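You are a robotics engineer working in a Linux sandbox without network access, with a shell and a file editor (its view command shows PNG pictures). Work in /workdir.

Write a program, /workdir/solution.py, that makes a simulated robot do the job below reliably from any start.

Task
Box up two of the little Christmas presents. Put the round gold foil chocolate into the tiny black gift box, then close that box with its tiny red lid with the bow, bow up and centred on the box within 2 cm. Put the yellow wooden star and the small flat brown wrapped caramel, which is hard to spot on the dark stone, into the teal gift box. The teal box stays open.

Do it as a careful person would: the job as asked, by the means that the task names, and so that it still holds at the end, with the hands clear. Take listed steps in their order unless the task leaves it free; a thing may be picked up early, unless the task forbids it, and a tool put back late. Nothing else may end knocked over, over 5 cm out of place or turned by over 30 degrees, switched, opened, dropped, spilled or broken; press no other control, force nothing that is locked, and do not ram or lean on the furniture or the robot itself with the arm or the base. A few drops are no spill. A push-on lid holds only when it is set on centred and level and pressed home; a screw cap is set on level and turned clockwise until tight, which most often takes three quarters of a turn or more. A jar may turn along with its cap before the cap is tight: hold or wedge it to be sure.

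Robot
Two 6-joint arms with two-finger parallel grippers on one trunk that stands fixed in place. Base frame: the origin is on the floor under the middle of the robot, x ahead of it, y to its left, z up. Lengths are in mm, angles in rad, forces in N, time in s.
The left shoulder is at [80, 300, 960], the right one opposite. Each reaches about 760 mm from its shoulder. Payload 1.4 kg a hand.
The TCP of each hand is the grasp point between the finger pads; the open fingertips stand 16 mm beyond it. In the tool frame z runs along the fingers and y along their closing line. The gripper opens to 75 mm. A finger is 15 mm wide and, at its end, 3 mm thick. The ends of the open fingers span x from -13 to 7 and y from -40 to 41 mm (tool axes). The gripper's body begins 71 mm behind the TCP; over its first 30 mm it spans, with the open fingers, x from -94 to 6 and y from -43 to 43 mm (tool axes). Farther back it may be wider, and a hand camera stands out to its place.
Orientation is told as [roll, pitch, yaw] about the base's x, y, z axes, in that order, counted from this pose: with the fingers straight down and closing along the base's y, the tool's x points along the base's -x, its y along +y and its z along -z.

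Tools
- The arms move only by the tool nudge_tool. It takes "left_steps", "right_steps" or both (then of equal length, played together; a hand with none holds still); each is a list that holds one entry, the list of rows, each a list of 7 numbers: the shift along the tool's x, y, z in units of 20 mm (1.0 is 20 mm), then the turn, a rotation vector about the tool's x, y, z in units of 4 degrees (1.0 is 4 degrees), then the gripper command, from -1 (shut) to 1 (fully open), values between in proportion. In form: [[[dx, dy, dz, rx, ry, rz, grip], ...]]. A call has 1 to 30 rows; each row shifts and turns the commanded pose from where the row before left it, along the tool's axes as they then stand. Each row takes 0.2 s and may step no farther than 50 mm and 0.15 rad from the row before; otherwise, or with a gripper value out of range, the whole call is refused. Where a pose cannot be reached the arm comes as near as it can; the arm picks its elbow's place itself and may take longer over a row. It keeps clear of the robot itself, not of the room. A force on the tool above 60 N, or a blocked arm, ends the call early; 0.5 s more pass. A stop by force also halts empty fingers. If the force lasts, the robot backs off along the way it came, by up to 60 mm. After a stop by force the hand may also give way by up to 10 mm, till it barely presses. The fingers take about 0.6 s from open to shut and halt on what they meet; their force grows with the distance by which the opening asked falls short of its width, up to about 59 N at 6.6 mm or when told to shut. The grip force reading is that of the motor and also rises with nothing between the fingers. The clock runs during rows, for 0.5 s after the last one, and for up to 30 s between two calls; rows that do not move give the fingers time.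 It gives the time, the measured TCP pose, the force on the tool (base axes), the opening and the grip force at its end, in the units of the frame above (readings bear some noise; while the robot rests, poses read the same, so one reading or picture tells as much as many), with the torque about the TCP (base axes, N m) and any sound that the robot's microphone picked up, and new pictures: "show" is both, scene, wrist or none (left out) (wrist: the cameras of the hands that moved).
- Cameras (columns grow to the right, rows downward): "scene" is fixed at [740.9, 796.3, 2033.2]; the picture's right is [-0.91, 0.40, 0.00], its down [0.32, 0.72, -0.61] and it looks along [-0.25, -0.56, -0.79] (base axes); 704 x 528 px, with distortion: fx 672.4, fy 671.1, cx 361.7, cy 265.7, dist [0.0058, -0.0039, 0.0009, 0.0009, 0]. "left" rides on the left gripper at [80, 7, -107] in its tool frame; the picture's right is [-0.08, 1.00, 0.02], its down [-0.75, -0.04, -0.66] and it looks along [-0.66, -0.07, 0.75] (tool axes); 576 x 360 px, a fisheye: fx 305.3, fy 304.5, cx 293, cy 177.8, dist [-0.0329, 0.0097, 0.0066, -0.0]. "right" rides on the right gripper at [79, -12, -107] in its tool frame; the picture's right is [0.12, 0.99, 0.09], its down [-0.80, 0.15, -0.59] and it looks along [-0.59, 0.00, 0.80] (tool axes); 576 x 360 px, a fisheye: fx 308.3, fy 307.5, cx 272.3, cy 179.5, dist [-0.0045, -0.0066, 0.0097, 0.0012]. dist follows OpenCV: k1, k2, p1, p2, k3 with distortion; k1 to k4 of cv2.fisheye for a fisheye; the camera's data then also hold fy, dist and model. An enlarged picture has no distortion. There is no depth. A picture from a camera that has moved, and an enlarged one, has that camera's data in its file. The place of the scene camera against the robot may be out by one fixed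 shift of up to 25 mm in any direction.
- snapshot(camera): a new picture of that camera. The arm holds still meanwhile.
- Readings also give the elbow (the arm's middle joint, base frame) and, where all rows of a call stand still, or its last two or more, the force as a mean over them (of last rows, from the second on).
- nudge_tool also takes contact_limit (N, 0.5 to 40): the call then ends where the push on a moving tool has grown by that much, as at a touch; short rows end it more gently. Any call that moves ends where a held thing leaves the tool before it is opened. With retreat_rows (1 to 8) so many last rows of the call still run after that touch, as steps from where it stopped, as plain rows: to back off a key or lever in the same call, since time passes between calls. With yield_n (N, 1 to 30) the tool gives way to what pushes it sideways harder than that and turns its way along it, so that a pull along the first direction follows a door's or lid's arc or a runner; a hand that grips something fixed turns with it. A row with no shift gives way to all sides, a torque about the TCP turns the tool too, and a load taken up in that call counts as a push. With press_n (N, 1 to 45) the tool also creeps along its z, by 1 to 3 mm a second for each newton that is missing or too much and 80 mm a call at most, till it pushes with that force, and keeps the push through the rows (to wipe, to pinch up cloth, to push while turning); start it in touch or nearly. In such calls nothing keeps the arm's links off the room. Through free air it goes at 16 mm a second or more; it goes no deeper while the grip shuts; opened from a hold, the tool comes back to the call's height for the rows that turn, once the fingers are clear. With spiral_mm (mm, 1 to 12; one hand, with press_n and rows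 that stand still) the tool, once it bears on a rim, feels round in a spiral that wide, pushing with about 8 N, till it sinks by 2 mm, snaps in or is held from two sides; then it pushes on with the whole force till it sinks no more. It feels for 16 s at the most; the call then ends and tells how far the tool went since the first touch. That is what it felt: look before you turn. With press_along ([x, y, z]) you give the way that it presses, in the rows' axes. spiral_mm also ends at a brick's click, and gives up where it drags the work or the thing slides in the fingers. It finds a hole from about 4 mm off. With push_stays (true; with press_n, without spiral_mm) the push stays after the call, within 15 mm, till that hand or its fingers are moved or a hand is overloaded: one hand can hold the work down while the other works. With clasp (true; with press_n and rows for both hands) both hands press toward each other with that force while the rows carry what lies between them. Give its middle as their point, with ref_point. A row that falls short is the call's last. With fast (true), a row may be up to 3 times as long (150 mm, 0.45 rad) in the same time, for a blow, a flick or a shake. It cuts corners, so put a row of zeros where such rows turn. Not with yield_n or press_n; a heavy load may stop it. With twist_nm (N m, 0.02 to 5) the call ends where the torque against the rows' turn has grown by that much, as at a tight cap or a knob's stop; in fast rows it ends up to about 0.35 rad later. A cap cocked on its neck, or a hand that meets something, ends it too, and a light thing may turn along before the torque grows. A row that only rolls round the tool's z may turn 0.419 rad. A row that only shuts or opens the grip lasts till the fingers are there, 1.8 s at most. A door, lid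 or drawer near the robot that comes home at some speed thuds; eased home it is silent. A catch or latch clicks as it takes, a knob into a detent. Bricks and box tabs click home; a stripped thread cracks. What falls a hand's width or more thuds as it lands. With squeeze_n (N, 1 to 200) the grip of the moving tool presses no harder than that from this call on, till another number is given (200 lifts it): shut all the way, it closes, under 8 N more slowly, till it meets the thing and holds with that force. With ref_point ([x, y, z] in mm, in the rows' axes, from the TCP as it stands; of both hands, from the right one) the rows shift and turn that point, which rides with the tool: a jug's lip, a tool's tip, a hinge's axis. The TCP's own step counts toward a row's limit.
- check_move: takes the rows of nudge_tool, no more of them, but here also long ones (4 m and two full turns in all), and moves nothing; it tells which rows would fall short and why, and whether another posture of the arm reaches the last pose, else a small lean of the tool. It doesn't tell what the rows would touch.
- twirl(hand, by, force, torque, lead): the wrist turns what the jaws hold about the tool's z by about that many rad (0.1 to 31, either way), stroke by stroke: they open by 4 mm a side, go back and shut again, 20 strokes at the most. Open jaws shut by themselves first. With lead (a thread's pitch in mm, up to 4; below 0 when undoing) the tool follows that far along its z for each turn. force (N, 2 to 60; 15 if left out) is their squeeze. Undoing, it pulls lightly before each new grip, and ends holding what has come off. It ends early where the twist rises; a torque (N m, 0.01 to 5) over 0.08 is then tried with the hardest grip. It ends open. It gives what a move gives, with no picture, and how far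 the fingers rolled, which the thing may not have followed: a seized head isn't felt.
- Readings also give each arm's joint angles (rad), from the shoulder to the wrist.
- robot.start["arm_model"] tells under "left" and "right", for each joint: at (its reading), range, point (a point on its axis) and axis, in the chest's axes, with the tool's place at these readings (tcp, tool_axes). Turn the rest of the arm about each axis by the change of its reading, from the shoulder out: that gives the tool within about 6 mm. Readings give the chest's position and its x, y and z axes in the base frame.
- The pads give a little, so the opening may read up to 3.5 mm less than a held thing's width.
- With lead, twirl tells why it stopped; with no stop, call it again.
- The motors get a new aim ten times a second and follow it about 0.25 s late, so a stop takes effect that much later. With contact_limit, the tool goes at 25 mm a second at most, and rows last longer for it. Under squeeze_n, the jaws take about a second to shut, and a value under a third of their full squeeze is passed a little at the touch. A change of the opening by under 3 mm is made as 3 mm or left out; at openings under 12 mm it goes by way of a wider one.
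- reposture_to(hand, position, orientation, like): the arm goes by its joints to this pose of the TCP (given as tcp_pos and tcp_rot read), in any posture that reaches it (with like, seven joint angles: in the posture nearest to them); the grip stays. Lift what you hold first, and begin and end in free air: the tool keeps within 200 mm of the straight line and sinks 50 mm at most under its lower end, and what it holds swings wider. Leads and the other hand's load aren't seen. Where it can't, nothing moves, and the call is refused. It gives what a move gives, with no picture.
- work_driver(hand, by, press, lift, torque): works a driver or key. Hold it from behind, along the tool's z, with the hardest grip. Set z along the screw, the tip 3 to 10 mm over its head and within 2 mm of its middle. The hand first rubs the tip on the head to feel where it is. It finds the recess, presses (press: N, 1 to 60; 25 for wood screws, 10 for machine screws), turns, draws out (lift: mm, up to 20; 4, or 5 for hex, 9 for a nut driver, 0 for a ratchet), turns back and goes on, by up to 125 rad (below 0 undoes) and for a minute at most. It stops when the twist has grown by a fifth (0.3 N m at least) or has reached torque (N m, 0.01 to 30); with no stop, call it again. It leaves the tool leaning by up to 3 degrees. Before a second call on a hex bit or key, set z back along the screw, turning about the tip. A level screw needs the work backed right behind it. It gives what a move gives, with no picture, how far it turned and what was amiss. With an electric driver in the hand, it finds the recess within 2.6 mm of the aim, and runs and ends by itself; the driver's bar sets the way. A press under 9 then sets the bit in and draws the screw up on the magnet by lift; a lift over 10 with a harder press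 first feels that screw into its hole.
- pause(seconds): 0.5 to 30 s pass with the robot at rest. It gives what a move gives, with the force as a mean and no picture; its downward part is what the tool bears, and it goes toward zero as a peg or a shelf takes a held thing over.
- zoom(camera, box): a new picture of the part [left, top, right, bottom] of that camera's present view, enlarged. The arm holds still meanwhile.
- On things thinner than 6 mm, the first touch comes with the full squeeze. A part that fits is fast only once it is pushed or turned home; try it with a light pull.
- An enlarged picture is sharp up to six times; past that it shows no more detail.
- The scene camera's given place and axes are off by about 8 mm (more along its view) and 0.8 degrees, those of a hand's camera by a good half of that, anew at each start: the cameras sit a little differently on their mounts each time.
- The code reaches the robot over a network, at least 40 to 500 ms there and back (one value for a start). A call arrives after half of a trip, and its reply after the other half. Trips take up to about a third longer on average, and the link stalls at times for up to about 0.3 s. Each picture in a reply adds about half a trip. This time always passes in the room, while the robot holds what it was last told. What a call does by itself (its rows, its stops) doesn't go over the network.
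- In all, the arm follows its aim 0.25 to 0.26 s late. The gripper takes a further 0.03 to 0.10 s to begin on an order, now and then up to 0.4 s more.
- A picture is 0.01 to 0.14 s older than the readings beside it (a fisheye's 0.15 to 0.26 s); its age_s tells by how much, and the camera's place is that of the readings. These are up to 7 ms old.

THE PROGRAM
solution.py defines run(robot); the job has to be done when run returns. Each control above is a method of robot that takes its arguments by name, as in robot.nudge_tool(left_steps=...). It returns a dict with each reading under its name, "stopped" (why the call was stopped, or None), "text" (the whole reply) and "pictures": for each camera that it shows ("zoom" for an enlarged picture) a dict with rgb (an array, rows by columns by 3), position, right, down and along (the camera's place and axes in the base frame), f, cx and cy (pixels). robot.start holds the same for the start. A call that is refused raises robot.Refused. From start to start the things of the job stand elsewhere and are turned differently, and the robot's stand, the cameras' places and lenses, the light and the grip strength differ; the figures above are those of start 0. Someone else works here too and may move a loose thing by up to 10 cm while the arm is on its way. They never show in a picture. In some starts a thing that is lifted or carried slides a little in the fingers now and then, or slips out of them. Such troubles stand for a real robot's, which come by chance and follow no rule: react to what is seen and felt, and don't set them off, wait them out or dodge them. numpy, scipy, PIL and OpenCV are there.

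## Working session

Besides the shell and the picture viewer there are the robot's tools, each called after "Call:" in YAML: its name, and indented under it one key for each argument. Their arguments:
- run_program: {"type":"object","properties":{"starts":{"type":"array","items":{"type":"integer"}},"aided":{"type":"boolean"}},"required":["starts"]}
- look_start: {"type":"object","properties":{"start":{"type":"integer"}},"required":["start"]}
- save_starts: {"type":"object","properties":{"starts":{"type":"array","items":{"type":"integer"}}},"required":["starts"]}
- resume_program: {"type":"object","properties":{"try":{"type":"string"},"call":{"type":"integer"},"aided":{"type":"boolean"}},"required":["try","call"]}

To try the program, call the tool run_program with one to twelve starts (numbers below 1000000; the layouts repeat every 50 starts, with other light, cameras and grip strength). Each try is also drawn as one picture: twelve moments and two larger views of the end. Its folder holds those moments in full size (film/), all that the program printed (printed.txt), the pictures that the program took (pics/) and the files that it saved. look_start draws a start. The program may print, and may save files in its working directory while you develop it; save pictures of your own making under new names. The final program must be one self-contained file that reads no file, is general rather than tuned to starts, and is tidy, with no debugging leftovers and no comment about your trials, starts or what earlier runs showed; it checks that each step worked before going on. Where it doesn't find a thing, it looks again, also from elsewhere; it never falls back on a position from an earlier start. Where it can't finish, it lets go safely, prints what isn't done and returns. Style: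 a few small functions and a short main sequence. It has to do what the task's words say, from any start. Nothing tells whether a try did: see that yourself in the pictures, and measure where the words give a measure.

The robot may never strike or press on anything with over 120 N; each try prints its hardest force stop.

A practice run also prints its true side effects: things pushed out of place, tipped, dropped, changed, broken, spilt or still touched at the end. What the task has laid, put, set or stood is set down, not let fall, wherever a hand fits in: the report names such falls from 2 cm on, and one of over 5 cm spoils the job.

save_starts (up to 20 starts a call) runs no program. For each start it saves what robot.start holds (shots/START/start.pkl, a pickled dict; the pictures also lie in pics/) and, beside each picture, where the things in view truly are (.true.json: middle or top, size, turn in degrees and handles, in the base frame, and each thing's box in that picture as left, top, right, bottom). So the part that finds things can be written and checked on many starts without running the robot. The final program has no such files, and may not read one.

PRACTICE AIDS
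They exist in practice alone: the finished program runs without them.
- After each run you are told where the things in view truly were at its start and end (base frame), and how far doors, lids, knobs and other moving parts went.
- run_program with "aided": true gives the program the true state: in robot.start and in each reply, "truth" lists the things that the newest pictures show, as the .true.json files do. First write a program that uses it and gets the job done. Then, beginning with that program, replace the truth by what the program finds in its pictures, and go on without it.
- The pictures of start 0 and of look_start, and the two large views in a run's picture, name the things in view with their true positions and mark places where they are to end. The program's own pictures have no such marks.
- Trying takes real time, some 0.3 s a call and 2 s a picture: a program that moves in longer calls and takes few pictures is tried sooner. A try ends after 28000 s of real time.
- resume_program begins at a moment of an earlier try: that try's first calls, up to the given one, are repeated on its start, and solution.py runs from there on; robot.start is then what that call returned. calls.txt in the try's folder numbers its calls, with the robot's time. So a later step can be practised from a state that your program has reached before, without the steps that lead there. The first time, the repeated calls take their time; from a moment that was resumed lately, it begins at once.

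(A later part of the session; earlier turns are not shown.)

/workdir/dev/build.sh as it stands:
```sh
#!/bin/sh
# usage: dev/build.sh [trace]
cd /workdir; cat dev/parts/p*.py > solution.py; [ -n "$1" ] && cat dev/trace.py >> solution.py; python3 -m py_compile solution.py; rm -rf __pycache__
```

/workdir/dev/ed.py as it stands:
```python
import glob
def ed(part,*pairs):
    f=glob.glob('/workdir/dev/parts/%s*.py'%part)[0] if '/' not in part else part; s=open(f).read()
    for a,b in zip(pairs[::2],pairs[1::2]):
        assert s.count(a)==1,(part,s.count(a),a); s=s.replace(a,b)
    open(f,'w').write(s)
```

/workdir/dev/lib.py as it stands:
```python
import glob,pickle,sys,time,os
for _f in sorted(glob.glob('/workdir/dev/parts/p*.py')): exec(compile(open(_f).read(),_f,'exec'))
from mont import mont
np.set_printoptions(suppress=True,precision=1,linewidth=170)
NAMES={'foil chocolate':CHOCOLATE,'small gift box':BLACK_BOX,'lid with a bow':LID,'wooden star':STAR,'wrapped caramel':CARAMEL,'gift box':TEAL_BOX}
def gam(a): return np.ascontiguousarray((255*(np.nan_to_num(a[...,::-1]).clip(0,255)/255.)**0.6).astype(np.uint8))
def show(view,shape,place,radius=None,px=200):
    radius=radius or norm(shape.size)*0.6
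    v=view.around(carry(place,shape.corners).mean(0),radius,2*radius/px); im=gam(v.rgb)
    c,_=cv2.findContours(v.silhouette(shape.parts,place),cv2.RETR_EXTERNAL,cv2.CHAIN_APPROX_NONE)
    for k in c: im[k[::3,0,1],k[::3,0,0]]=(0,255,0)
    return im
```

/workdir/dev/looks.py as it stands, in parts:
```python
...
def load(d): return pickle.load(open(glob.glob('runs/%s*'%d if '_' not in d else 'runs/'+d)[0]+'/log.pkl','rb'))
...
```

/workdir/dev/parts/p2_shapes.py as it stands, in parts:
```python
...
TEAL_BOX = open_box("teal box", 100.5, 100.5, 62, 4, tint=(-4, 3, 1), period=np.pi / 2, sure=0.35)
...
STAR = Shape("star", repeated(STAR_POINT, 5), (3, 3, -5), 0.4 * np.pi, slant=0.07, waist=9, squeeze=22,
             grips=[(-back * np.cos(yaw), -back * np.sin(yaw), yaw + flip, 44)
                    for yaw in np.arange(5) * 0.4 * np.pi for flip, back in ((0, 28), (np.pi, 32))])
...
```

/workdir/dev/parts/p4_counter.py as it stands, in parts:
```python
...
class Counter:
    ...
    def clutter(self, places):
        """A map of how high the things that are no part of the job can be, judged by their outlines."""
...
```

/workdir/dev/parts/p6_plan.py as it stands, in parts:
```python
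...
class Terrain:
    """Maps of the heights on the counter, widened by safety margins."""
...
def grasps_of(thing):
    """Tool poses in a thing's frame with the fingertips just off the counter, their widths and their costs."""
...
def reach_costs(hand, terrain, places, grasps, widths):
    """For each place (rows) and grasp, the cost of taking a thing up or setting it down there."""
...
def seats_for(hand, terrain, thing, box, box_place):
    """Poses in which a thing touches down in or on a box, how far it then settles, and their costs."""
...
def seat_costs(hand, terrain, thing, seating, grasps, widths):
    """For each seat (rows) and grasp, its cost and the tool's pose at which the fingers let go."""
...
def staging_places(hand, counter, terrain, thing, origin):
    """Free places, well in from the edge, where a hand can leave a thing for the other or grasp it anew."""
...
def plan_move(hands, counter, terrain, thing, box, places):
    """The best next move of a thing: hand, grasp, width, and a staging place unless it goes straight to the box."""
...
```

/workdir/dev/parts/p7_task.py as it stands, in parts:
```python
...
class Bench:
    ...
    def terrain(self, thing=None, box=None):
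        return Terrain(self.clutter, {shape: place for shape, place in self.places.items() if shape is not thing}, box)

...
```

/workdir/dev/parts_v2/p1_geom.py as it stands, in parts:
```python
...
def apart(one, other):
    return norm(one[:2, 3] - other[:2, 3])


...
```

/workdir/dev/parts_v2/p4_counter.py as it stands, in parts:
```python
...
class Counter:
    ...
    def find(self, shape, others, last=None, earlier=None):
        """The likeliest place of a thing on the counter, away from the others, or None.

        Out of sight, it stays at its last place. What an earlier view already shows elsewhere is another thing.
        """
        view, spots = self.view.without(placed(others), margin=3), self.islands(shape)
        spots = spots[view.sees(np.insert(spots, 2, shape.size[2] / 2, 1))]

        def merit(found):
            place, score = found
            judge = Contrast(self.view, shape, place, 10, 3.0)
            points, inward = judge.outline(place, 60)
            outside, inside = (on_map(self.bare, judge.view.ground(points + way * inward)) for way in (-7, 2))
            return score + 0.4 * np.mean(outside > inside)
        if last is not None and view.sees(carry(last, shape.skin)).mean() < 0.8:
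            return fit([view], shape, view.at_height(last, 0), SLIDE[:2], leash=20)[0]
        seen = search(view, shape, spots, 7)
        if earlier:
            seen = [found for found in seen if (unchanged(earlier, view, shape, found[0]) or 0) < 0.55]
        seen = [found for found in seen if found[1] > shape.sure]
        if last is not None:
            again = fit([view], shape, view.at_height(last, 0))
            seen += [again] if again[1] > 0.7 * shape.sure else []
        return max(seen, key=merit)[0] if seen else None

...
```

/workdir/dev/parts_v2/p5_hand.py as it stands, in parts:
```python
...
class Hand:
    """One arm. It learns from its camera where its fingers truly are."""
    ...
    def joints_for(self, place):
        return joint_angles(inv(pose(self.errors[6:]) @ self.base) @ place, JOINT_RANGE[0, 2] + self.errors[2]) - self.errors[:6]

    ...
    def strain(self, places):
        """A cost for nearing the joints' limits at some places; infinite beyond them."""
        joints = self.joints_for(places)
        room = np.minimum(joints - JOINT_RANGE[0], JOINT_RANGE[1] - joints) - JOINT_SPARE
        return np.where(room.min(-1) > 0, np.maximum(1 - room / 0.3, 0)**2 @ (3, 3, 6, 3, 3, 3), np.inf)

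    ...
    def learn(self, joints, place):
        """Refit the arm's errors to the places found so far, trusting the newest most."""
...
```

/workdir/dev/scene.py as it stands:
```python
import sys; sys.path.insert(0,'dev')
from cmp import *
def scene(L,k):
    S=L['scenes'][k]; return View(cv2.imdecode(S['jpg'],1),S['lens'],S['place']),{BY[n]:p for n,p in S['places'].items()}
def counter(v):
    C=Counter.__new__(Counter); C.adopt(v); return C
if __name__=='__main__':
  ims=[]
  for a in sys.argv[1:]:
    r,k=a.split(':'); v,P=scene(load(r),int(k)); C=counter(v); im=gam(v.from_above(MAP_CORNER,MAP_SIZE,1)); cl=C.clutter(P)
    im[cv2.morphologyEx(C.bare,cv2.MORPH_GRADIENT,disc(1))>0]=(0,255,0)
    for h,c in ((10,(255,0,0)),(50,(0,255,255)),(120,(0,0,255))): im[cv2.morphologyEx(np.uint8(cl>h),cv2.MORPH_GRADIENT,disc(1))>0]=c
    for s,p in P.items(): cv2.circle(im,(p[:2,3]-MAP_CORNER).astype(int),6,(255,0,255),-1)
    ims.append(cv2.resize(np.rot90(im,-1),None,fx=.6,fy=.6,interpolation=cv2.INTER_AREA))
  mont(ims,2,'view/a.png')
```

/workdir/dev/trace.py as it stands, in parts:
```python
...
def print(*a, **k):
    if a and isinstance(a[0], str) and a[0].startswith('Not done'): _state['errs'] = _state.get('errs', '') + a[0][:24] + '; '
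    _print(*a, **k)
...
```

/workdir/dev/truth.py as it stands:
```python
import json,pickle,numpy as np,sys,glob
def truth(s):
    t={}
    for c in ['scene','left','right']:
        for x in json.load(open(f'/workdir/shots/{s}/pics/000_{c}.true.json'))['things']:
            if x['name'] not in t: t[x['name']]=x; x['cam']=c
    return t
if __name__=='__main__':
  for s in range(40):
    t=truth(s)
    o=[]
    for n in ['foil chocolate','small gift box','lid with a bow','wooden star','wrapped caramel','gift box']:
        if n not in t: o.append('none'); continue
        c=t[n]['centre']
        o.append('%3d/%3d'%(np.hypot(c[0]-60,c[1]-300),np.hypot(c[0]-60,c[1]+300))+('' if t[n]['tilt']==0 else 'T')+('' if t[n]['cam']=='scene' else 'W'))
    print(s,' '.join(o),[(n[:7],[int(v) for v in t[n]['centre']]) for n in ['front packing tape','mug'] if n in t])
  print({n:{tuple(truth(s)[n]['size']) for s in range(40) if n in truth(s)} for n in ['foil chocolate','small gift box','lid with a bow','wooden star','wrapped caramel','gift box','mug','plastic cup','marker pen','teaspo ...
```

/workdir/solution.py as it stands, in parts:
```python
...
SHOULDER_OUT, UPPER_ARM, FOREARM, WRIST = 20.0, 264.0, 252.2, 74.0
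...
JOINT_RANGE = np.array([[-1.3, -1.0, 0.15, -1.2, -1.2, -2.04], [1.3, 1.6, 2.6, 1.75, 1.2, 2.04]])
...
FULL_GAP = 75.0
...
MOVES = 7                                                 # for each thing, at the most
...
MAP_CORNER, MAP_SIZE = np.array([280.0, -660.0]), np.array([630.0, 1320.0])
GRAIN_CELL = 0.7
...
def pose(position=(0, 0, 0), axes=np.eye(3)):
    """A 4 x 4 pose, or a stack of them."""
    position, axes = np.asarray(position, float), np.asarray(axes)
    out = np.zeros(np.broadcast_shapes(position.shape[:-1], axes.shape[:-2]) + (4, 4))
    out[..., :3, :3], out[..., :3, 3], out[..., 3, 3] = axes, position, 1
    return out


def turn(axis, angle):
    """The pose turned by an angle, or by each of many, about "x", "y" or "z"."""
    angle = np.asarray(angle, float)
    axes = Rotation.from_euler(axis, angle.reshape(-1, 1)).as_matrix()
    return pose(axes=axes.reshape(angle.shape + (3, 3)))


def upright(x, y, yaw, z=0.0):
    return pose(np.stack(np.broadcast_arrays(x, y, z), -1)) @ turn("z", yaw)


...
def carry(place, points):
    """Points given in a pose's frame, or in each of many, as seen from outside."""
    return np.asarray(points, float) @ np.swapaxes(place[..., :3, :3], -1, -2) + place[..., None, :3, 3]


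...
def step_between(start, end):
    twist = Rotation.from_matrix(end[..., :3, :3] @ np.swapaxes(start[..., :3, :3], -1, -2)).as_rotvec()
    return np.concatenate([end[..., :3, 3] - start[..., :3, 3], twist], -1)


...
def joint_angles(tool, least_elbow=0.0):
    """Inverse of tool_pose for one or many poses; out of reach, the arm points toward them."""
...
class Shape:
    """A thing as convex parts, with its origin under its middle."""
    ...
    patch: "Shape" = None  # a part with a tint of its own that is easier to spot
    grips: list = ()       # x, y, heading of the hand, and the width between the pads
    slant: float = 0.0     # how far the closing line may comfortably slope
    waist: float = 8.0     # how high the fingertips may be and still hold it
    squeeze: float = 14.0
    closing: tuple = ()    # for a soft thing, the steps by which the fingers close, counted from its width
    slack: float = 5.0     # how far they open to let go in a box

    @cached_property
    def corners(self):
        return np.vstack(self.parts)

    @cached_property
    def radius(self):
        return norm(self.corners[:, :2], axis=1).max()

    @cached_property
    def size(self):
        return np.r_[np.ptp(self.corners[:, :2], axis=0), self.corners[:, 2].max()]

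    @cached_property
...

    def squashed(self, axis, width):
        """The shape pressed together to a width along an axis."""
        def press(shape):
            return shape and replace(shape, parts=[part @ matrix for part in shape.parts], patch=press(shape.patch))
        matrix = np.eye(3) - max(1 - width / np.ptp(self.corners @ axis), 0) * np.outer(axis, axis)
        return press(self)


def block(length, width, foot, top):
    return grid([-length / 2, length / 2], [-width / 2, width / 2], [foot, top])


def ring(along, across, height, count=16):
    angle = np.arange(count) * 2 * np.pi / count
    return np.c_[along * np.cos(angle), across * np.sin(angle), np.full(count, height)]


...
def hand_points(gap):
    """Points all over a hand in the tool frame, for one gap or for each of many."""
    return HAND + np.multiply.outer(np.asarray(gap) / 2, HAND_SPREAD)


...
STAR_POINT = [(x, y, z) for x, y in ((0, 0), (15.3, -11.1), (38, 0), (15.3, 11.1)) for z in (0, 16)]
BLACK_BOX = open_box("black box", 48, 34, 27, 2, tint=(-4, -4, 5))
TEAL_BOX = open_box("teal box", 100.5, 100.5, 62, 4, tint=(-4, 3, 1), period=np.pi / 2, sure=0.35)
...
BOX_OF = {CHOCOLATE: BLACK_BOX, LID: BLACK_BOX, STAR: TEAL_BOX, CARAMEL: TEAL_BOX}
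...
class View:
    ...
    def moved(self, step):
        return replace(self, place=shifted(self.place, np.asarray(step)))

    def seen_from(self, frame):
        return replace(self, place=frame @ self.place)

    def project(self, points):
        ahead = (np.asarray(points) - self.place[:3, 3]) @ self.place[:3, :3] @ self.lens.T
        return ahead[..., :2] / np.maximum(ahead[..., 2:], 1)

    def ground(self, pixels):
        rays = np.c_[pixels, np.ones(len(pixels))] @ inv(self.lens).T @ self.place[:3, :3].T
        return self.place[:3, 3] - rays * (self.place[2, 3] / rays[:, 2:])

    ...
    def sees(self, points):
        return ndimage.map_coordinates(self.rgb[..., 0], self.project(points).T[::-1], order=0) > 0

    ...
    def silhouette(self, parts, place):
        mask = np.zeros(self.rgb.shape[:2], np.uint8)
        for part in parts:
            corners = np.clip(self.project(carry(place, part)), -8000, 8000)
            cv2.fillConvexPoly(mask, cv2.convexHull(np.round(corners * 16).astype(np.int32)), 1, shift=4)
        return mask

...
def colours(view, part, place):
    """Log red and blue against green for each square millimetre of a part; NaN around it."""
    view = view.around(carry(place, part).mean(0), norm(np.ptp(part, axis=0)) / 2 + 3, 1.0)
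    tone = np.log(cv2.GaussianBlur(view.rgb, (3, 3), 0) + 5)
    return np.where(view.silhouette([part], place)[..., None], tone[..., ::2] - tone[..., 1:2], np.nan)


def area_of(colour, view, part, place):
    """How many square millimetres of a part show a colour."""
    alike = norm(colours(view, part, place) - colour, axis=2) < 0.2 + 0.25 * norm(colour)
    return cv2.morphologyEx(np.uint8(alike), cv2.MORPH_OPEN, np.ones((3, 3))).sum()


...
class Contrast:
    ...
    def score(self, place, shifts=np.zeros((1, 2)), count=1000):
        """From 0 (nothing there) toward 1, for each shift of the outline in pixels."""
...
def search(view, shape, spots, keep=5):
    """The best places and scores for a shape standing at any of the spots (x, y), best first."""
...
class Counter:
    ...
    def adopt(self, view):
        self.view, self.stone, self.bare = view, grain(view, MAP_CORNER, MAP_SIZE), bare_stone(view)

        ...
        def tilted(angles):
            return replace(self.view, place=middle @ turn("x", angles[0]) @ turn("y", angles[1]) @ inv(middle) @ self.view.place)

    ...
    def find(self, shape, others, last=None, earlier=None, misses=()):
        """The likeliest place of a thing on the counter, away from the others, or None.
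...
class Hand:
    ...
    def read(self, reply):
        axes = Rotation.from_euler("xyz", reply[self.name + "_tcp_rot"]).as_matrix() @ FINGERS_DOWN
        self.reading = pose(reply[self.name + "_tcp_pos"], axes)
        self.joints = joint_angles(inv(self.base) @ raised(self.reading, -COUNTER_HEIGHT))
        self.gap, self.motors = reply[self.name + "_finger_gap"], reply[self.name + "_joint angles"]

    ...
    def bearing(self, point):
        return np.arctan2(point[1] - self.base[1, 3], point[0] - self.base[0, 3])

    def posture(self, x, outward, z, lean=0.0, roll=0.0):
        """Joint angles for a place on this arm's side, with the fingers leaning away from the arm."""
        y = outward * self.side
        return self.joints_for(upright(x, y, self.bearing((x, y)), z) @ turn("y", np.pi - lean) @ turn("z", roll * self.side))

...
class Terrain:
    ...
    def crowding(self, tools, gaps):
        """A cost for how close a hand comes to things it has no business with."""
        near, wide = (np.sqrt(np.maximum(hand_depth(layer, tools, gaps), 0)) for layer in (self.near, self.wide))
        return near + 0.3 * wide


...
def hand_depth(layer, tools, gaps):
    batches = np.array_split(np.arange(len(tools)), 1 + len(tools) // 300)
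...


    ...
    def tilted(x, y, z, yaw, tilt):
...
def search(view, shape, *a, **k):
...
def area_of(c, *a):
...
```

```bash
cd /workdir && cat > /tmp/v.py <<'E'
import sys; sys.path.insert(0,'dev')
from scene import *
class Fake: pass
L=load('035_start118'); R=Fake(); R.start=pickle.load(open('shots/18/start.pkl','rb')); H=[Hand(R,n) for n in ('left','right')]; h=H[0]
k=[i for i,S in enumerate(L['scenes']) if S['n']<238][-1]; v,P=scene(L,k); C=counter(v); cl=C.clutter(P)
terr=lambda thing,box=None:Terrain(cl,{k:v for k,v in P.items() if k is not thing},box)
def rep(g,w):
    t=terr(STAR,TEAL_BOX); S=seats_for(h,t,STAR,TEAL_BOX,P[TEAL_BOX]); c,tl=seat_costs(h,t,STAR,S,g[None],np.array([w]))
    print([('t%d f%d c%.1f'%(np.degrees(np.arccos(S[0][k][2,2]-1e-9)),(tl[k,0]@inv(g)-S[0][k])[2,3]+S[1][k],c[k,0])) for k in np.argsort(c[:,0])[:5]])
for l in L['looks']:
    if l['n']<228: H[l['hand']=='right'].learn(l['joints'],l['place'])
hh,g,w,st=plan_move(H,C,terr,STAR,TEAL_BOX,P); print(hh.name,g[:3,3],st); rep(g,w)
print(np.unique(staging_places(h,C,terr(STAR),STAR,P[STAR])[:,:2,3],axis=0), P[STAR][:2,3])
l=[l for l in L['looks'] if l['tag']=='seat' and l['load']=='star'][0]; rep(inv(l['hold']),l['gap'])
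E
python3 /tmp/v.py
```

```text
left [-11.4  33.9  18.2] None
['t0 f41 c35.3', 't0 f42 c36.6', 't54 f26 cinf', 't48 f100 cinf', 't54 f110 cinf']
[[540. 300.]
 [635. -40.]
 [640.  -5.]
 [640.  35.]] [ 544.5 -134. ]
['t0 f42 c35.8', 't0 f42 c37.1', 't54 f26 cinf', 't48 f103 cinf', 't54 f113 cinf']
```

```bash
cd /workdir && cat >> /tmp/v.py <<'E'
G,W,A=grasps_of(STAR); st=staging_places(h,C,terr(STAR),STAR,P[STAR]); take=reach_costs(h,terr(STAR),P[STAR][None],G,W)[0]
print('takes',np.isfinite(take).sum(),np.sort(take)[:3]); r=reach_costs(h,terr(STAR),st,G,W)
t=terr(STAR,TEAL_BOX); seat=seat_costs(h,t,STAR,seats_for(h,t,STAR,TEAL_BOX,P[TEAL_BOX]),G,W)[0].min(0)+A
for i in range(0,len(st),7): print(st[i,:2,3],(r[i:i+7]+take).min(1),(r[i:i+7]+seat).min(1), h.strain(st[i+3]@g),h.joints_for(st[i+3]@g))
E
python3 /tmp/v.py | tail -5
```

```text
takes 19 [0.  0.4 0.8]
[640.  -5.] [inf inf 7.1 1.3 1.7 6.5 inf] [ inf  inf 43.6 40.5  inf  inf  inf] 0.015646119704830035 [-0.6  1.   0.6  0.8  0.4 -0.3]
[635. -40.] [inf 5.1 2.6 1.9 6.5 inf inf] [ inf  inf 40.6 41.8  inf  inf  inf] inf [-0.6  1.2  0.2  1.   0.4 -0.3]
[640.  35.] [4.  5.1 8.4 5.5 0.9 inf inf] [31.9  inf  inf 42.8 38.7 41.2 35.4] 0.0 [-0.5  0.8  0.8  0.7  0.4 -0.3]
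[540. 300.] [0.  0.  0.  0.  0.  0.  0.4] [7.6 7.6 7.6 7.6 7.6 7.4 7.3] 0.0 [-0.2  0.2  1.8  0.4  0.4 -0.3]
```

```bash
cd /workdir && python3 - <<'E'
import sys; sys.path.insert(0,'dev')
from ed import ed
ed('p6','''    nearest = min(hands, key=lambda hand: apart(hand.base, places[thing]))
    stages = staging_places(nearest, counter, terrain(thing), thing, places[thing])
    on_counter = np.concatenate([[places[thing]], stages])
    reach = np.array([reach_costs(hand, terrain(thing), on_counter, grasps, widths) for hand in hands])
    at_box = terrain(thing, box)
''','''    at_thing, at_box = terrain(thing), terrain(thing, box)
    stages = np.concatenate([staging_places(hand, counter, at_thing, thing, places[thing]) for hand in hands])
    on_counter = np.concatenate([[places[thing]], stages])
    reach = np.array([reach_costs(hand, at_thing, on_counter, grasps, widths) for hand in hands])
''','[0, 2, 9.5, 35]','[0, 2, 13, 40]')
E
(OMP_NUM_THREADS=1 python3 dev/plan1.py $(seq 0 2 39) > /tmp/a0 & OMP_NUM_THREADS=1 python3 dev/plan1.py $(seq 1 2 39) > /tmp/a1; wait); sort -n /tmp/a0 /tmp/a1 | sed 's/ sl *-\?[0-9]*//g;s/lean *//g;s/ t *[0-9]* f */f/g;s/ c[0-9.]*//g'
```

```text
 0 | r 20f12 | l(20)>r 20f0 | r(35)>l 27f14 | l 35f3 26s
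 1 | r 50f13 | r(45)>r 40f0 | l 27f17 | l 54f15 12s
 2 | r 20f9 | r 27f0 | l(50)>l 27f13 | l 45f10 26s
 3 | r 27f10 | r 20f0 | l 9f14 | l 35f3 19s
 4 | r 20f12 | r 35f0 | l 27f13 | l 40f8 18s
 5 | r 54f14 | l(40)>r 52f0 | r(45)>l 35f17 | l 27f15 17s
 6 | r 27f10 | l 40f0 | r(20)>l 27f16 | l 50f13 28s
 7 | r 40f12 | r 40f0 | l 27f16 | l 20f14 12s
 8 | r 27f10 | l(40)>r 20f0 | r(20)>l 20f9 | l 20f0 30s
 9 | r 27f10 | r 40f0 | l(40)>l 27f13 | l 35f3 23s
10 | r 45f15 | r 54f0 | l 35f19 | r(50)>l 35f3 18s
11 | r 45f12 | r 50f0 | l 27f16 | l 27f5 14s
12 | r 20f9 | r 27f0 | l 27f13 | l 35f3 18s
13 | r 45f15 | r 54f0 | l 35f17 | r(45)>l 35f18 13s
14 | r 35f16 | r(45)>r 27f0 | l 27f13 | r(45)>l 40f8 17s
15 | r 35f14 | r 40f0 | l 27f16 | l 35f3 15s
16 | r 40f12 | l(27)>r 27f0 | r(20)>l 35f15 | l 40f8 23s
17 | r 40f12 | l(20)>r 20f0 | l 27f16 | l 27f0 17s
18 | l 40f12 | l(20)>l 40f0 | r(40)>l(35)>l 35f19 | l 54f19 22s
19 | r 35f14 | l(27)>r 27f0 | r(54)>l 35f18 | r(35)>l 40f19 22s
20 | r 40f14 | r 50f0 | l 27f13 | l 35f10 18s
21 | r 40f14 | l(20)>r 52f0 | r 27f17 | r 45f10 19s
22 | r 27f10 | r 35f0 | l(40)>l 27f23 | l 40f24 15s
23 | r 50f15 | l(20)>r 54f0 | r(20)>l 27f16 | r(54)>l 52f16 24s
24 | r 27f10 | r 20f0 | l 9f11 | r 45f10 19s
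25 | r 40f12 | r 20f0 | l 9f14 | l 20f0 18s
26 | r 52f13 | l(35)>r 54f0 | r(52)>l 40f19 | l 52f16 18s
27 | r 35f11 | r 35f0 | l 35f15 | l 35f12 14s
28 | r 45f12 | l(40)>r 50f0 | r(45)>l 40f18 | l 54f17 17s
29 | r 27f10 | r 27f0 | l 27f13 | l 27f0 19s
30 | NONE | r 45f0 | l 40f24 | l 35f18 10s
31 | r(35)>l 35f11 | r(45)>l 40f0 | r(27)>l 50f27 | l 27f16 21s
32 | r 35f11 | r 20f0 | l 27f9 | l 35f3 18s
33 | l 9f12 | r(27)>l 20f0 | r(20)>l 20f13 | r(35)>l 27f0 30s
34 | r 50f15 | r 54f0 | l 20f13 | l 27f0 16s
35 | r 35f11 | r 45f0 | l 35f19 | l 40f18 12s
36 | r 40f14 | l 27f0 | r(35)>l 9f8 | l 20f7 28s
37 | r 35f11 | r 20f0 | l 27f17 | l 40f13 16s
38 | r 9f9 | r 35f0 | l 9f8 | l 35f3 20s
39 | l 54f16 | r(35)>l 35f0 | r(45)>l 35f15 | r(35)>l 40f8 25s
```

```bash
cd /workdir && python3 - <<'E'
import sys; sys.path.insert(0,'dev')
from ed import ed
ed('p0','''"""Box up the presents."""''','''"""Box up the presents: the chocolate into the black box and the lid on it, the star and the caramel into the teal box.

The scene camera finds the things by their outlines. The hands' cameras match the grain of the stone against its
picture, which tells where the soft arms truly are. A thing is moved in one grasp, or by way of a free place where
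another grasp is needed, and after every move a new survey shows what is left to do.
Lengths are in mm and angles in rad; a "place" is a 4 x 4 pose, with z = 0 on the counter.
"""''',
'''STAGING_COST = 4.0
DRAG_GAP, DRAG_LENGTH = 50.0, 45.0
''','''STAGING_COST = 4.0                                        # for setting a thing down on the way
DRAG_GAP, DRAG_LENGTH = 50.0, 45.0                        # for drawing a far thing nearer with one fingertip
''','''PARKED = (170, 470, 100)
OUTLOOKS = [(450, 380, 0.31, 0), (470, 210, 0.38, 0), (450, 40, 0.52, 0.44)]
WRIST_BOX = [108, 0, 468, 360]
''','''PARKED = (170, 470, 100)                                  # ahead, outward and up
OUTLOOKS = [(450, 380, 0.31, 0), (470, 210, 0.38, 0), (450, 40, 0.52, 0.44)]    # ahead, outward, lean and roll
WRIST_BOX = [108, 0, 468, 360]                            # the part of a hand camera's view that is enlarged
''','''GRAIN_CELL = 0.7
''','''GRAIN_CELL = 0.7                                          # mm for each cell of the map of the stone's grain
''')
E
dev/build.sh; python3 -m pyflakes solution.py 2>&1 | head; awk 'length>130' solution.py | wc -l; awk 'length>120' solution.py | wc -l; python3 - <<'E'
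import ast,re
s=open('/workdir/solution.py').read(); t=ast.parse(s)
names=set()
for n in ast.walk(t):
    if isinstance(n,(ast.FunctionDef,ast.ClassDef)): names.add(n.name)
    if isinstance(n,ast.Name) and isinstance(n.ctx,ast.Store): names.add(n.id)
    if isinstance(n,ast.Attribute) and isinstance(n.ctx,ast.Store): names.add(n.attr)
    if isinstance(n,ast.alias): names.add(n.name)
print([n for n in names if len(re.findall(r'\b%s\b'%n,s))<2])
print(sorted([(n.end_lineno-n.lineno+1,n.name) for n in ast.walk(t) if isinstance(n,ast.FunctionDef)])[-10:])
E
awk 'length>120 {print NR": "$0}' solution.py | cut -c1-170
```

```text
python3.13: No module named pyflakes
5
25
[]
[(17, 'plan_drag'), (17, 'seat'), (18, 'match_grain'), (18, 'register'), (18, 'search'), (18, 'take_stock'), (19, 'calibrate'), (21, 'look'), (23, 'pick'), (26, 'find')]
120:     elbow = np.arccos(np.clip((out**2 + up**2 - UPPER_ARM**2 - FOREARM**2) / (2 * UPPER_ARM * FOREARM), -1, np.cos(least_elbow)))
224: CHOCOLATE = Shape("chocolate", [np.vstack([ring(r, r, z) for r, z in ((9, 0), (11.5, 4), (11.5, 9), (9, 14), (4, 17.5))])],
233: CARAMEL = Shape("caramel", [np.vstack([block(90, 16, 4, 8), block(40, 26, 0, 10), block(55, 10, 0, 18)])], (14, -7, -10), glossy=True, sure=0.35,
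357:         contours, _ = cv2.findContours(self.view.silhouette(self.shape.parts, place), cv2.RETR_EXTERNAL, cv2.CHAIN_APPROX_NONE)
376:     return np.mean([Contrast(view, part, place, 0, 1.5).score(place) for view in views for part in (shape, shape.patch) if part])
387:         judges = [Contrast(view, part, place, 3 * reach, reach) for view in views for part in (shape, shape.patch) if part]
389:         best = minimize(misfit, simplex[0], method="Nelder-Mead", options=dict(initial_simplex=simplex, xatol=0.1 * reach, fatol=0.01))
527:         near = cv2.circle(np.zeros_like(self.stone), np.int32((view.place[:2, 3] - MAP_CORNER) / GRAIN_CELL), 420, 1, -1)
550:             return replace(self.view, place=middle @ turn("x", angles[0]) @ turn("y", angles[1]) @ inv(middle) @ self.view.place)
553:             return np.concatenate([(view.moved(step).ground(pixels) - tilted(x).ground(self.view.project(points))).ravel()
555:         self.adopt(tilted(least_squares(misfit, np.zeros(2 + 6 * len(fixes)), loss="soft_l1", f_scale=0.15, x_scale="jac").x))
589:         seen = search(view, shape, spots[view.sees(np.insert(spots, 2, shape.size[2] / 2, 1))], 20 if shape.glossy else 7)
641:         return joint_angles(inv(pose(self.errors[6:]) @ self.base) @ place, JOINT_RANGE[0, 2] + self.errors[2]) - self.errors[:6]
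653:         return self.joints_for(upright(x, y, self.bearing((x, y)), z) @ turn("y", np.pi - lean) @ turn("z", roll * self.side))
691:             length = 10 * norm(np.reshape(step_between(course[:-1], course[1:]) * np.repeat([1, 290], 3), (-1, 3)), axis=1).max()
821:     costs[able] += np.where(hand_depth(terrain.tight, tools[able], gaps) > 4, np.inf, terrain.crowding(tools[able], gaps))
853:     costs[able] = np.where(falls < 43, np.interp(falls, [0, 16, 28, 43], [0, 2, 13, 40]), np.inf) + awkward[rows] + hand.strain(tools[able])
890:     costs[np.maximum(hand_depth(terrain.tight, tools, gaps), hand_depth(terrain.tight, inward @ tools, gaps)) > 0] = np.inf
901:     seat = [seat_costs(hand, at_box, thing, seats_for(hand, at_box, thing, box, places[box]), grasps, widths)[0] for hand in hands]
933:         points = np.vstack([hand_points(FULL_GAP), hand_points(30), *([carry(hand.hold, hand.load.skin)] if hand.load else [])])
1042:         return [hand.posture(x + farther, outward, 115, lean + farther / 350, roll) for x, outward, lean, roll in OUTLOOKS]
1082:             place = self.counter.find(shape, self.places, None if boxed else last.get(shape), tracked and earlier, self.misses)
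1105:         return not stayed and area_of(self.colours[thing], self.counter.view, mouth, self.places[box]) > 0.05 * np.prod(thing.size[:2])
1155:         self.colours.setdefault(thing, np.nanmedian(colours(self.counter.view, thing.corners * (0.5, 0.5, 1), place), (0, 1)))
1263:         return next((thing for thing in BOX_OF if thing not in self.packed | waiting and self.moves[thing] < MOVES), None)
```

```bash
cd /workdir && python3 - <<'E'
import sys; sys.path.insert(0,'dev')
from ed import ed
ed('p1','''    elbow = np.arccos(np.clip((out**2 + up**2 - UPPER_ARM**2 - FOREARM**2) / (2 * UPPER_ARM * FOREARM), -1, np.cos(least_elbow)))
''','''    cosine = (out**2 + up**2 - UPPER_ARM**2 - FOREARM**2) / (2 * UPPER_ARM * FOREARM)
    elbow = np.arccos(np.clip(cosine, -1, np.cos(least_elbow)))
''')
ed('p2','''CHOCOLATE = Shape("chocolate", [np.vstack([ring(r, r, z) for r, z in ((9, 0), (11.5, 4), (11.5, 9), (9, 14), (4, 17.5))])],
                  (3, 5, -8), 0.1, grips=[(0, 0, yaw, 23) for yaw in np.arange(24) * np.pi / 12], slant=0.19, waist=8.5)
BOW = np.vstack([ring(r, 0.75 * r, z) for r, z in ((26.2, 10.3), (29.4, 12.6), (27.7, 16.4), (19, 20.4))])
''','''CHOCOLATE = Shape("chocolate", [DOME], (3, 5, -8), 0.1, slant=0.19, waist=8.5,
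                  grips=[(0, 0, yaw, 23) for yaw in np.arange(24) * np.pi / 12])
''','''BLACK_BOX = open_box''','''DOME = np.vstack([ring(r, r, z) for r, z in ((9, 0), (11.5, 4), (11.5, 9), (9, 14), (4, 17.5))])
BOW = np.vstack([ring(r, 0.75 * r, z) for r, z in ((26.2, 10.3), (29.4, 12.6), (27.7, 16.4), (19, 20.4))])
WRAPPER = np.vstack([block(90, 16, 4, 8), block(40, 26, 0, 10), block(55, 10, 0, 18)])

BLACK_BOX = open_box''','''CARAMEL = Shape("caramel", [np.vstack([block(90, 16, 4, 8), block(40, 26, 0, 10), block(55, 10, 0, 18)])], (14, -7, -10), glossy=True, sure=0.35,
                grips=[(0, 0, 0, 26), (0, 0, np.pi, 26)], slant=0.16)''','''CARAMEL = Shape("caramel", [WRAPPER], (14, -7, -10), glossy=True, sure=0.35, slant=0.16,
                grips=[(0, 0, 0, 26), (0, 0, np.pi, 26)])''',
'''    def squashed(self''','''    @cached_property
    def tinted(self):
        return [self, self.patch] if self.patch else [self]

    def squashed(self''')
ed('p3','''        contours, _ = cv2.findContours(self.view.silhouette(self.shape.parts, place), cv2.RETR_EXTERNAL, cv2.CHAIN_APPROX_NONE)
''','''        silhouette = self.view.silhouette(self.shape.parts, place)
        contours, _ = cv2.findContours(silhouette, cv2.RETR_EXTERNAL, cv2.CHAIN_APPROX_NONE)
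''','''.score(place) for view in views for part in (shape, shape.patch) if part])''','''.score(place) for view in views for part in shape.tinted])''',
'''reach) for view in views for part in (shape, shape.patch) if part]''','''reach) for view in views for part in shape.tinted]''',
'''        best = minimize(misfit, simplex[0], method="Nelder-Mead", options=dict(initial_simplex=simplex, xatol=0.1 * reach, fatol=0.01))
''','''        best = minimize(misfit, simplex[0], method="Nelder-Mead",
                        options=dict(initial_simplex=simplex, xatol=0.1 * reach, fatol=0.01))
''')
ed('p4','''        near = cv2.circle(np.zeros_like(self.stone), np.int32((view.place[:2, 3] - MAP_CORNER) / GRAIN_CELL), 420, 1, -1)
''','''        below = np.int32((view.place[:2, 3] - MAP_CORNER) / GRAIN_CELL)
        near = cv2.circle(np.zeros_like(self.stone), below, 420, 1, -1)
''','''            return replace(self.view, place=middle @ turn("x", angles[0]) @ turn("y", angles[1]) @ inv(middle) @ self.view.place)
''','''            return self.view.seen_from(middle @ turn("x", angles[0]) @ turn("y", angles[1]) @ inv(middle))
''','''            return np.concatenate([(view.moved(step).ground(pixels) - tilted(x).ground(self.view.project(points))).ravel()
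                                   for (view, points, pixels), step in zip(fixes, x[2:].reshape(-1, 6))] + [5 * x[:2]])
        self.adopt(tilted(least_squares(misfit, np.zeros(2 + 6 * len(fixes)), loss="soft_l1", f_scale=0.15, x_scale="jac").x))
''','''            gaps = [view.moved(step).ground(pixels) - tilted(x).ground(self.view.project(points))
                    for (view, points, pixels), step in zip(fixes, x[2:].reshape(-1, 6))]
            return np.r_[np.vstack(gaps).ravel(), 5 * x[:2]]
        best = least_squares(misfit, np.zeros(2 + 6 * len(fixes)), loss="soft_l1", f_scale=0.15, x_scale="jac")
        self.adopt(tilted(best.x))
''','''        seen = search(view, shape, spots[view.sees(np.insert(spots, 2, shape.size[2] / 2, 1))], 20 if shape.glossy else 7)
        seen = [(place, score) for place, score in seen
''','''        spots = spots[view.sees(np.insert(spots, 2, shape.size[2] / 2, 1))]
        seen = [(place, score) for place, score in search(view, shape, spots, 20 if shape.glossy else 7)
''')
ed('p5','''        return joint_angles(inv(pose(self.errors[6:]) @ self.base) @ place, JOINT_RANGE[0, 2] + self.errors[2]) - self.errors[:6]
''','''        tool = inv(pose(self.errors[6:]) @ self.base) @ place
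        return joint_angles(tool, JOINT_RANGE[0, 2] + self.errors[2]) - self.errors[:6]
''','''        return self.joints_for(upright(x, y, self.bearing((x, y)), z) @ turn("y", np.pi - lean) @ turn("z", roll * self.side))
''','''        place = upright(x, y, self.bearing((x, y)), z)
        return self.joints_for(place @ turn("y", np.pi - lean) @ turn("z", roll * self.side))
''','''            length = 10 * norm(np.reshape(step_between(course[:-1], course[1:]) * np.repeat([1, 290], 3), (-1, 3)), axis=1).max()
''','''            steps = step_between(course[:-1], course[1:]) * np.repeat([1, 290], 3)
            length = 10 * norm(steps.reshape(-1, 3), axis=1).max()
''')
ed('p6','''    costs[able] += np.where(hand_depth(terrain.tight, tools[able], gaps) > 4, np.inf, terrain.crowding(tools[able], gaps))
''','''    blocked = hand_depth(terrain.tight, tools[able], gaps) > 4
    costs[able] += np.where(blocked, np.inf, terrain.crowding(tools[able], gaps))
''','''    costs[able] = np.where(falls < 43, np.interp(falls, [0, 16, 28, 43], [0, 2, 13, 40]), np.inf) + awkward[rows] + hand.strain(tools[able])
''','''    costs[able] = np.interp(falls, *FALL_COSTS, right=np.inf) + awkward[rows] + hand.strain(tools[able])
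''','''    costs[np.maximum(hand_depth(terrain.tight, tools, gaps), hand_depth(terrain.tight, inward @ tools, gaps)) > 0] = np.inf
''','''    for stroke_end in (tools, inward @ tools):
        costs[hand_depth(terrain.tight, stroke_end, gaps) > 0] = np.inf
''','''    seat = [seat_costs(hand, at_box, thing, seats_for(hand, at_box, thing, box, places[box]), grasps, widths)[0] for hand in hands]
''','''    seat = [seat_costs(hand, at_box, thing, seats_for(hand, at_box, thing, box, places[box]), grasps, widths)[0]
            for hand in hands]
''')
ed('p0','''DRAG_GAP, DRAG''','''FALL_COSTS = ([0, 16, 28, 43], [0, 2, 13, 40])            # for letting go that high where the hand does not fit in
DRAG_GAP, DRAG''')
ed('p7','''        points = np.vstack([hand_points(FULL_GAP), hand_points(30), *([carry(hand.hold, hand.load.skin)] if hand.load else [])])
''','''        load = [carry(hand.hold, hand.load.skin)] if hand.load else []
        points = np.vstack([hand_points(FULL_GAP), hand_points(30), *load])
''','''        return [hand.posture(x + farther, outward, 115, lean + farther / 350, roll) for x, outward, lean, roll in OUTLOOKS]
''','''        return [hand.posture(x + farther, y, 115, lean + farther / 350, roll) for x, y, lean, roll in OUTLOOKS]
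''','''            place = self.counter.find(shape, self.places, None if boxed else last.get(shape), tracked and earlier, self.misses)
''','''            expected = None if boxed else last.get(shape)
            place = self.counter.find(shape, self.places, expected, tracked and earlier, self.misses)
''','''        return not stayed and area_of(self.colours[thing], self.counter.view, mouth, self.places[box]) > 0.05 * np.prod(thing.size[:2])
''','''        shown = area_of(self.colours[thing], self.counter.view, mouth, self.places[box])
        return not stayed and shown > 0.05 * np.prod(thing.size[:2])
''','''        self.colours.setdefault(thing, np.nanmedian(colours(self.counter.view, thing.corners * (0.5, 0.5, 1), place), (0, 1)))
''','''        core = colours(self.counter.view, thing.corners * (0.5, 0.5, 1), place)
        self.colours.setdefault(thing, np.nanmedian(core, (0, 1)))
''','''        return next((thing for thing in BOX_OF if thing not in self.packed | waiting and self.moves[thing] < MOVES), None)
''','''        to_do = (thing for thing in BOX_OF if thing not in self.packed | waiting and self.moves[thing] < MOVES)
        return next(to_do, None)
''')
E
dev/build.sh; awk 'length>120' solution.py | wc -l; cp solution.py dev/solution_tidy.py; dev/build.sh t
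```

```text
0
```

Call:
run_program:
  starts: [118,101,105,114,115,119,120,121,123,133,136,131]

```text
start 118: the program ran to its end; ended at 902 s after 577 calls; force stops 1, the hardest at 65 N; side effects: wrapped caramel was let fall 3 cm into its place; picture: runs/036_start118/film.png
truly, at the start (base frame, mm): foil chocolate middle [616.0, 96.0, 923.0], turned -103.0 degrees; small gift box middle [524.0, -42.0, 928.0], turned 74.0 degrees; lid with a bow middle [536.0, 260.0, 924.0], turned 177.0 degrees; wooden star middle [648.0, -329.0, 923.0], turned -24.0 degrees; gift box middle [718.0, 260.0, 946.0], turned 150.0 degrees; wrapped caramel middle [516.0, 91.0, 924.0], turned 157.0 degrees; box lid middle [632.0, -557.0, 936.0], turned -147.0 degrees; front packing tape middle [763.0, -233.0, 1000.0], turned -88.0 degrees; mug middle [784.0, 373.0, 964.0], turned -88.0 degrees; teaspoon middle [846.0, 205.0, 920.0], turned -154.0 degrees; top kitchen chest drawer middle [764.0, 65.0, 782.0], slid to 0.0 (shut 0.0, open 585.0)
truly, at the end (base frame, mm): foil chocolate middle [522.0, -38.0, 927.0], turned -70.0 degrees; small gift box middle [521.0, -35.0, 928.0], turned 81.0 degrees; lid with a bow middle [522.0, -35.0, 949.0], turned -99.0 degrees; wooden star middle [591.0, 67.0, 923.0], turned -139.0 degrees; gift box middle [718.0, 261.0, 946.0], turned 150.0 degrees; wrapped caramel middle [718.0, 258.0, 928.0], turned 89.0 degrees
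truly, parts that move: top kitchen chest drawer slides from 0 (shut) to 585 (open) mm: 0 at the start, 0 to 0 on the way, 0 at the end; second kitchen chest drawer slides from 0 (shut) to 585 (open) mm: 0 at the start, 0 to 0 on the way, 0 at the end
                                                                                                                                                                                                                                                                                                                                                                                                                                                                                                                                                                                                                                                                                                                                                                                                                                                                                                                                                                                                                                                                                                                                                                                                                                                                                                                                                                                                                                                                                                                                                                                                                                                                                                                                                                                                                                                                                                                                                                                                                                                                                                                                          Not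 done: the star is no;  #74 the chocolate is creeping out of the fingers; #263 the left arm stopped: it falls short; #279 the left arm stopped: it falls short; #299 the left arm stopped: it falls short; #300 the left arm stopped: stopped in row 1 (left hand): the forc; #384 the star is nowhere to be seen; #413 the star is nowhere to be seen; #442 the star is nowhere to be seen; #471 the star is nowhere to be seen;  real 1251 s cpu 142

start 101: the program ran to its end; ended at 562 s after 325 calls; force stops 0; side effects: ring box lid broken; picture: runs/036_start101/film.png
truly, at the start (base frame, mm): foil chocolate middle [714.0, -298.0, 925.0], turned -177.0 degrees; small gift box middle [603.0, -65.0, 930.0], turned 114.0 degrees; lid with a bow middle [659.0, -400.0, 926.0], turned -34.0 degrees; wooden star middle [569.0, 319.0, 924.0], turned 111.0 degrees; gift box middle [696.0, 118.0, 947.0], turned 14.0 degrees; wrapped caramel middle [525.0, 126.0, 926.0], turned -39.0 degrees; front packing tape middle [793.0, -362.0, 1001.0], turned -84.0 degrees; mug middle [738.0, 307.0, 965.0], turned -148.0 degrees; marker pen middle [831.0, -159.0, 925.0], turned -94.0 degrees
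truly, at the end (base frame, mm): foil chocolate middle [605.0, -65.0, 929.0], turned -148.0 degrees; small gift box middle [603.0, -66.0, 930.0], turned 114.0 degrees; lid with a bow middle [601.0, -67.0, 951.0], turned -66.0 degrees; wooden star middle [687.0, 116.0, 928.0], turned 141.0 degrees; gift box middle [696.0, 118.0, 947.0], turned 14.0 degrees; wrapped caramel middle [695.0, 119.0, 946.0], turned -90.0 degrees
truly, parts that move: top kitchen chest drawer slides from 0 (shut) to 585 (open) mm: 0 at the start, 0 to 0 on the way, 0 at the end; second kitchen chest drawer slides from 0 (shut) to 585 (open) mm: 0 at the start, 0 to 0 on the way, 0 at the end
                                                                                                                                                                                                                                                                                                                                                                                                                                                                                                                                                                                                                                                                                                                                                                                                                                                                                                                                                                                                                                                                                                                                                                                                                                                                                                                                                                                                                                                                                                                                                                                                                                                                                                                                                                                       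                                                                                                                                                                                                                                                                                                                                                                                                                                                                                                                                                                                                                                                                                                                                                                                          real 889 s cpu 100

start 105: the program ran to its end; ended at 442 s after 321 calls; force stops 0; side effects: none; picture: runs/036_start105/film.png
truly, at the start (base frame, mm): foil chocolate middle [685.0, -152.0, 921.0], turned -40.0 degrees; small gift box middle [713.0, -365.0, 926.0], turned -33.0 degrees; lid with a bow middle [507.0, 252.0, 922.0], turned -118.0 degrees; wooden star middle [559.0, -246.0, 921.0], turned 46.0 degrees; gift box middle [713.0, 144.0, 944.0], turned 4.0 degrees; wrapped caramel middle [518.0, 8.0, 922.0], turned -142.0 degrees; front packing tape middle [773.0, -361.0, 998.0], turned -85.0 degrees; marker pen middle [814.0, -159.0, 921.0], turned -95.0 degrees; top kitchen chest drawer middle [759.0, -64.0, 781.0], slid to 0.0 (shut 0.0, open 585.0)
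truly, at the end (base frame, mm): foil chocolate middle [713.0, -368.0, 925.0], turned -27.0 degrees; small gift box middle [712.0, -364.0, 926.0], turned -33.0 degrees; lid with a bow middle [712.0, -367.0, 949.0], turned 146.0 degrees; wooden star middle [716.0, 146.0, 925.0], turned -1.0 degrees; gift box middle [713.0, 144.0, 944.0], turned 4.0 degrees; wrapped caramel middle [711.0, 141.0, 942.0], turned -63.0 degrees
truly, parts that move: top kitchen chest drawer slides from 0 (shut) to 585 (open) mm: 0 at the start, 0 to 0 on the way, 0 at the end; second kitchen chest drawer slides from 0 (shut) to 585 (open) mm: 0 at the start, 0 to 0 on the way, 0 at the end
                                                                                                                                                                                                                                                                                                                                                                                                                                                                                                                                                                                                                                                                                                                                                                                                                                                                                                                                                                                                                                                                                                                                                                                                                                                                                                                                                                                                                                                                                                                                                                                                                                                                                                                                                                                       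                                                                                                                                                                                                                                                                                                                                                                                                                                                                                                                                                                                                                                                                                                                                                                                           real 689 s cpu 81

start 114: the program ran to its end; ended at 595 s after 403 calls; force stops 0; side effects: none; picture: runs/036_start114/film.png
truly, at the start (base frame, mm): foil chocolate middle [579.0, -162.0, 910.0], turned 95.0 degrees; small gift box middle [571.0, -349.0, 915.0], turned 177.0 degrees; lid with a bow middle [710.0, -285.0, 911.0], turned -79.0 degrees; wooden star middle [558.0, 305.0, 909.0], turned 95.0 degrees; gift box middle [612.0, 148.0, 932.0], turned -32.0 degrees; wrapped caramel middle [527.0, 6.0, 911.0], turned -14.0 degrees; front packing tape middle [767.0, -348.0, 986.0], turned -90.0 degrees; mug middle [792.0, 329.0, 950.0], turned -69.0 degrees; marker pen middle [825.0, -150.0, 910.0], turned -100.0 degrees
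truly, at the end (base frame, mm): foil chocolate middle [577.0, -347.0, 914.0], turned -19.0 degrees; small gift box middle [571.0, -349.0, 915.0], turned 177.0 degrees; lid with a bow middle [574.0, -349.0, 936.0], turned -3.0 degrees; wooden star middle [610.0, 131.0, 925.0], turned -142.0 degrees; gift box middle [612.0, 147.0, 932.0], turned -32.0 degrees; wrapped caramel middle [610.0, 156.0, 915.0], turned -70.0 degrees
truly, parts that move: top kitchen chest drawer slides from 0 (shut) to 585 (open) mm: 0 at the start, 0 to 0 on the way, 0 at the end; second kitchen chest drawer slides from 0 (shut) to 585 (open) mm: 0 at the start, 0 to 0 on the way, 0 at the end
                                                                                                                                                                                                                                                                                                                                                                                                                                                                                                                                                                                                                                                                                                                                                                                                                                                                                                                                                                                                                                                                                                                                                                                                                                                                                                                                                                                                                                                                                                                                                                                                                                                                                                                                                                                    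                                                                                                                                                                                                                                                                                                                                                                                                                                                                                                                                                                                                                                                                              #205 the star has left the fingers; #243 the star has left the fingers; #261 the caramel is not where it was;  real 908 s cpu 129

start 115: the program ran to its end; ended at 346 s after 222 calls; force stops 0; side effects: none; picture: runs/036_start115/film.png
truly, at the start (base frame, mm): foil chocolate middle [425.0, 28.0, 926.0], turned -58.0 degrees; small gift box middle [618.0, -302.0, 931.0], turned -118.0 degrees; lid with a bow middle [586.0, -82.0, 927.0], turned 143.0 degrees; wooden star middle [519.0, 422.0, 925.0], turned -72.0 degrees; gift box middle [602.0, 165.0, 948.0], turned 0.0 degrees; wrapped caramel middle [477.0, 96.0, 927.0], turned -138.0 degrees; front packing tape middle [690.0, -227.0, 1002.0], turned -83.0 degrees; box lid middle [629.0, -556.0, 938.0], turned -111.0 degrees
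truly, at the end (base frame, mm): foil chocolate middle [620.0, -304.0, 930.0], turned -75.0 degrees; small gift box middle [619.0, -303.0, 931.0], turned -116.0 degrees; lid with a bow middle [620.0, -304.0, 952.0], turned 64.0 degrees; wooden star middle [609.0, 164.0, 929.0], turned -136.0 degrees; gift box middle [603.0, 165.0, 948.0], turned 0.0 degrees; wrapped caramel middle [608.0, 160.0, 947.0], turned -118.0 degrees; box lid middle [629.0, -556.0, 938.0], turned -111.0 degrees
truly, parts that move: top kitchen chest drawer slides from 0 (shut) to 585 (open) mm: 0 at the start, 0 to 0 on the way, 0 at the end; second kitchen chest drawer slides from 0 (shut) to 585 (open) mm: 0 at the start, 0 to 0 on the way, 0 at the end; filter tap handle turns from 0 (shut) to 90 (open) degrees: -0 at the start, -0 to -0 on the way, -0 at the end
                                                                                                                                                                                                                                                                                                                                                                                                                                                                                                                                                                                                                                                                                                                                                                                                                                                                                                                                                                                                                                                                                                                                                                                                                                                                                                                                                                                                                                                                                                                                                                                                     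                                                                                                                                                                                                                                                                                                                                                                                                                                                                                                                                                                                                                                                                                                                                                                                                                                                                                                                                                                             real 503 s cpu 63

start 119: the program ran to its end; ended at 672 s after 378 calls; force stops 0; side effects: none; picture: runs/036_start119/film.png
truly, at the start (base frame, mm): foil chocolate middle [498.0, -40.0, 920.0], turned -50.0 degrees; small gift box middle [546.0, -321.0, 925.0], turned 10.0 degrees; lid with a bow middle [486.0, 253.0, 921.0], turned 121.0 degrees; wooden star middle [722.0, -270.0, 919.0], turned -51.0 degrees; gift box middle [696.0, 87.0, 942.0], turned -73.0 degrees; wrapped caramel middle [563.0, -42.0, 921.0], turned 144.0 degrees; front packing tape middle [775.0, -345.0, 996.0], turned -84.0 degrees; mug middle [706.0, 284.0, 960.0], turned -87.0 degrees; marker pen middle [812.0, -142.0, 920.0], turned -94.0 degrees
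truly, at the end (base frame, mm): foil chocolate middle [550.0, -324.0, 924.0], turned -99.0 degrees; small gift box middle [547.0, -324.0, 925.0], turned 17.0 degrees; lid with a bow middle [548.0, -324.0, 946.0], turned 17.0 degrees; wooden star middle [700.0, 86.0, 923.0], turned 3.0 degrees; gift box middle [698.0, 87.0, 942.0], turned -72.0 degrees; wrapped caramel middle [705.0, 70.0, 941.0], turned 129.0 degrees
truly, parts that move: top kitchen chest drawer slides from 0 (shut) to 585 (open) mm: 0 at the start, 0 to 0 on the way, 0 at the end; second kitchen chest drawer slides from 0 (shut) to 585 (open) mm: 0 at the start, 0 to 0 on the way, 0 at the end
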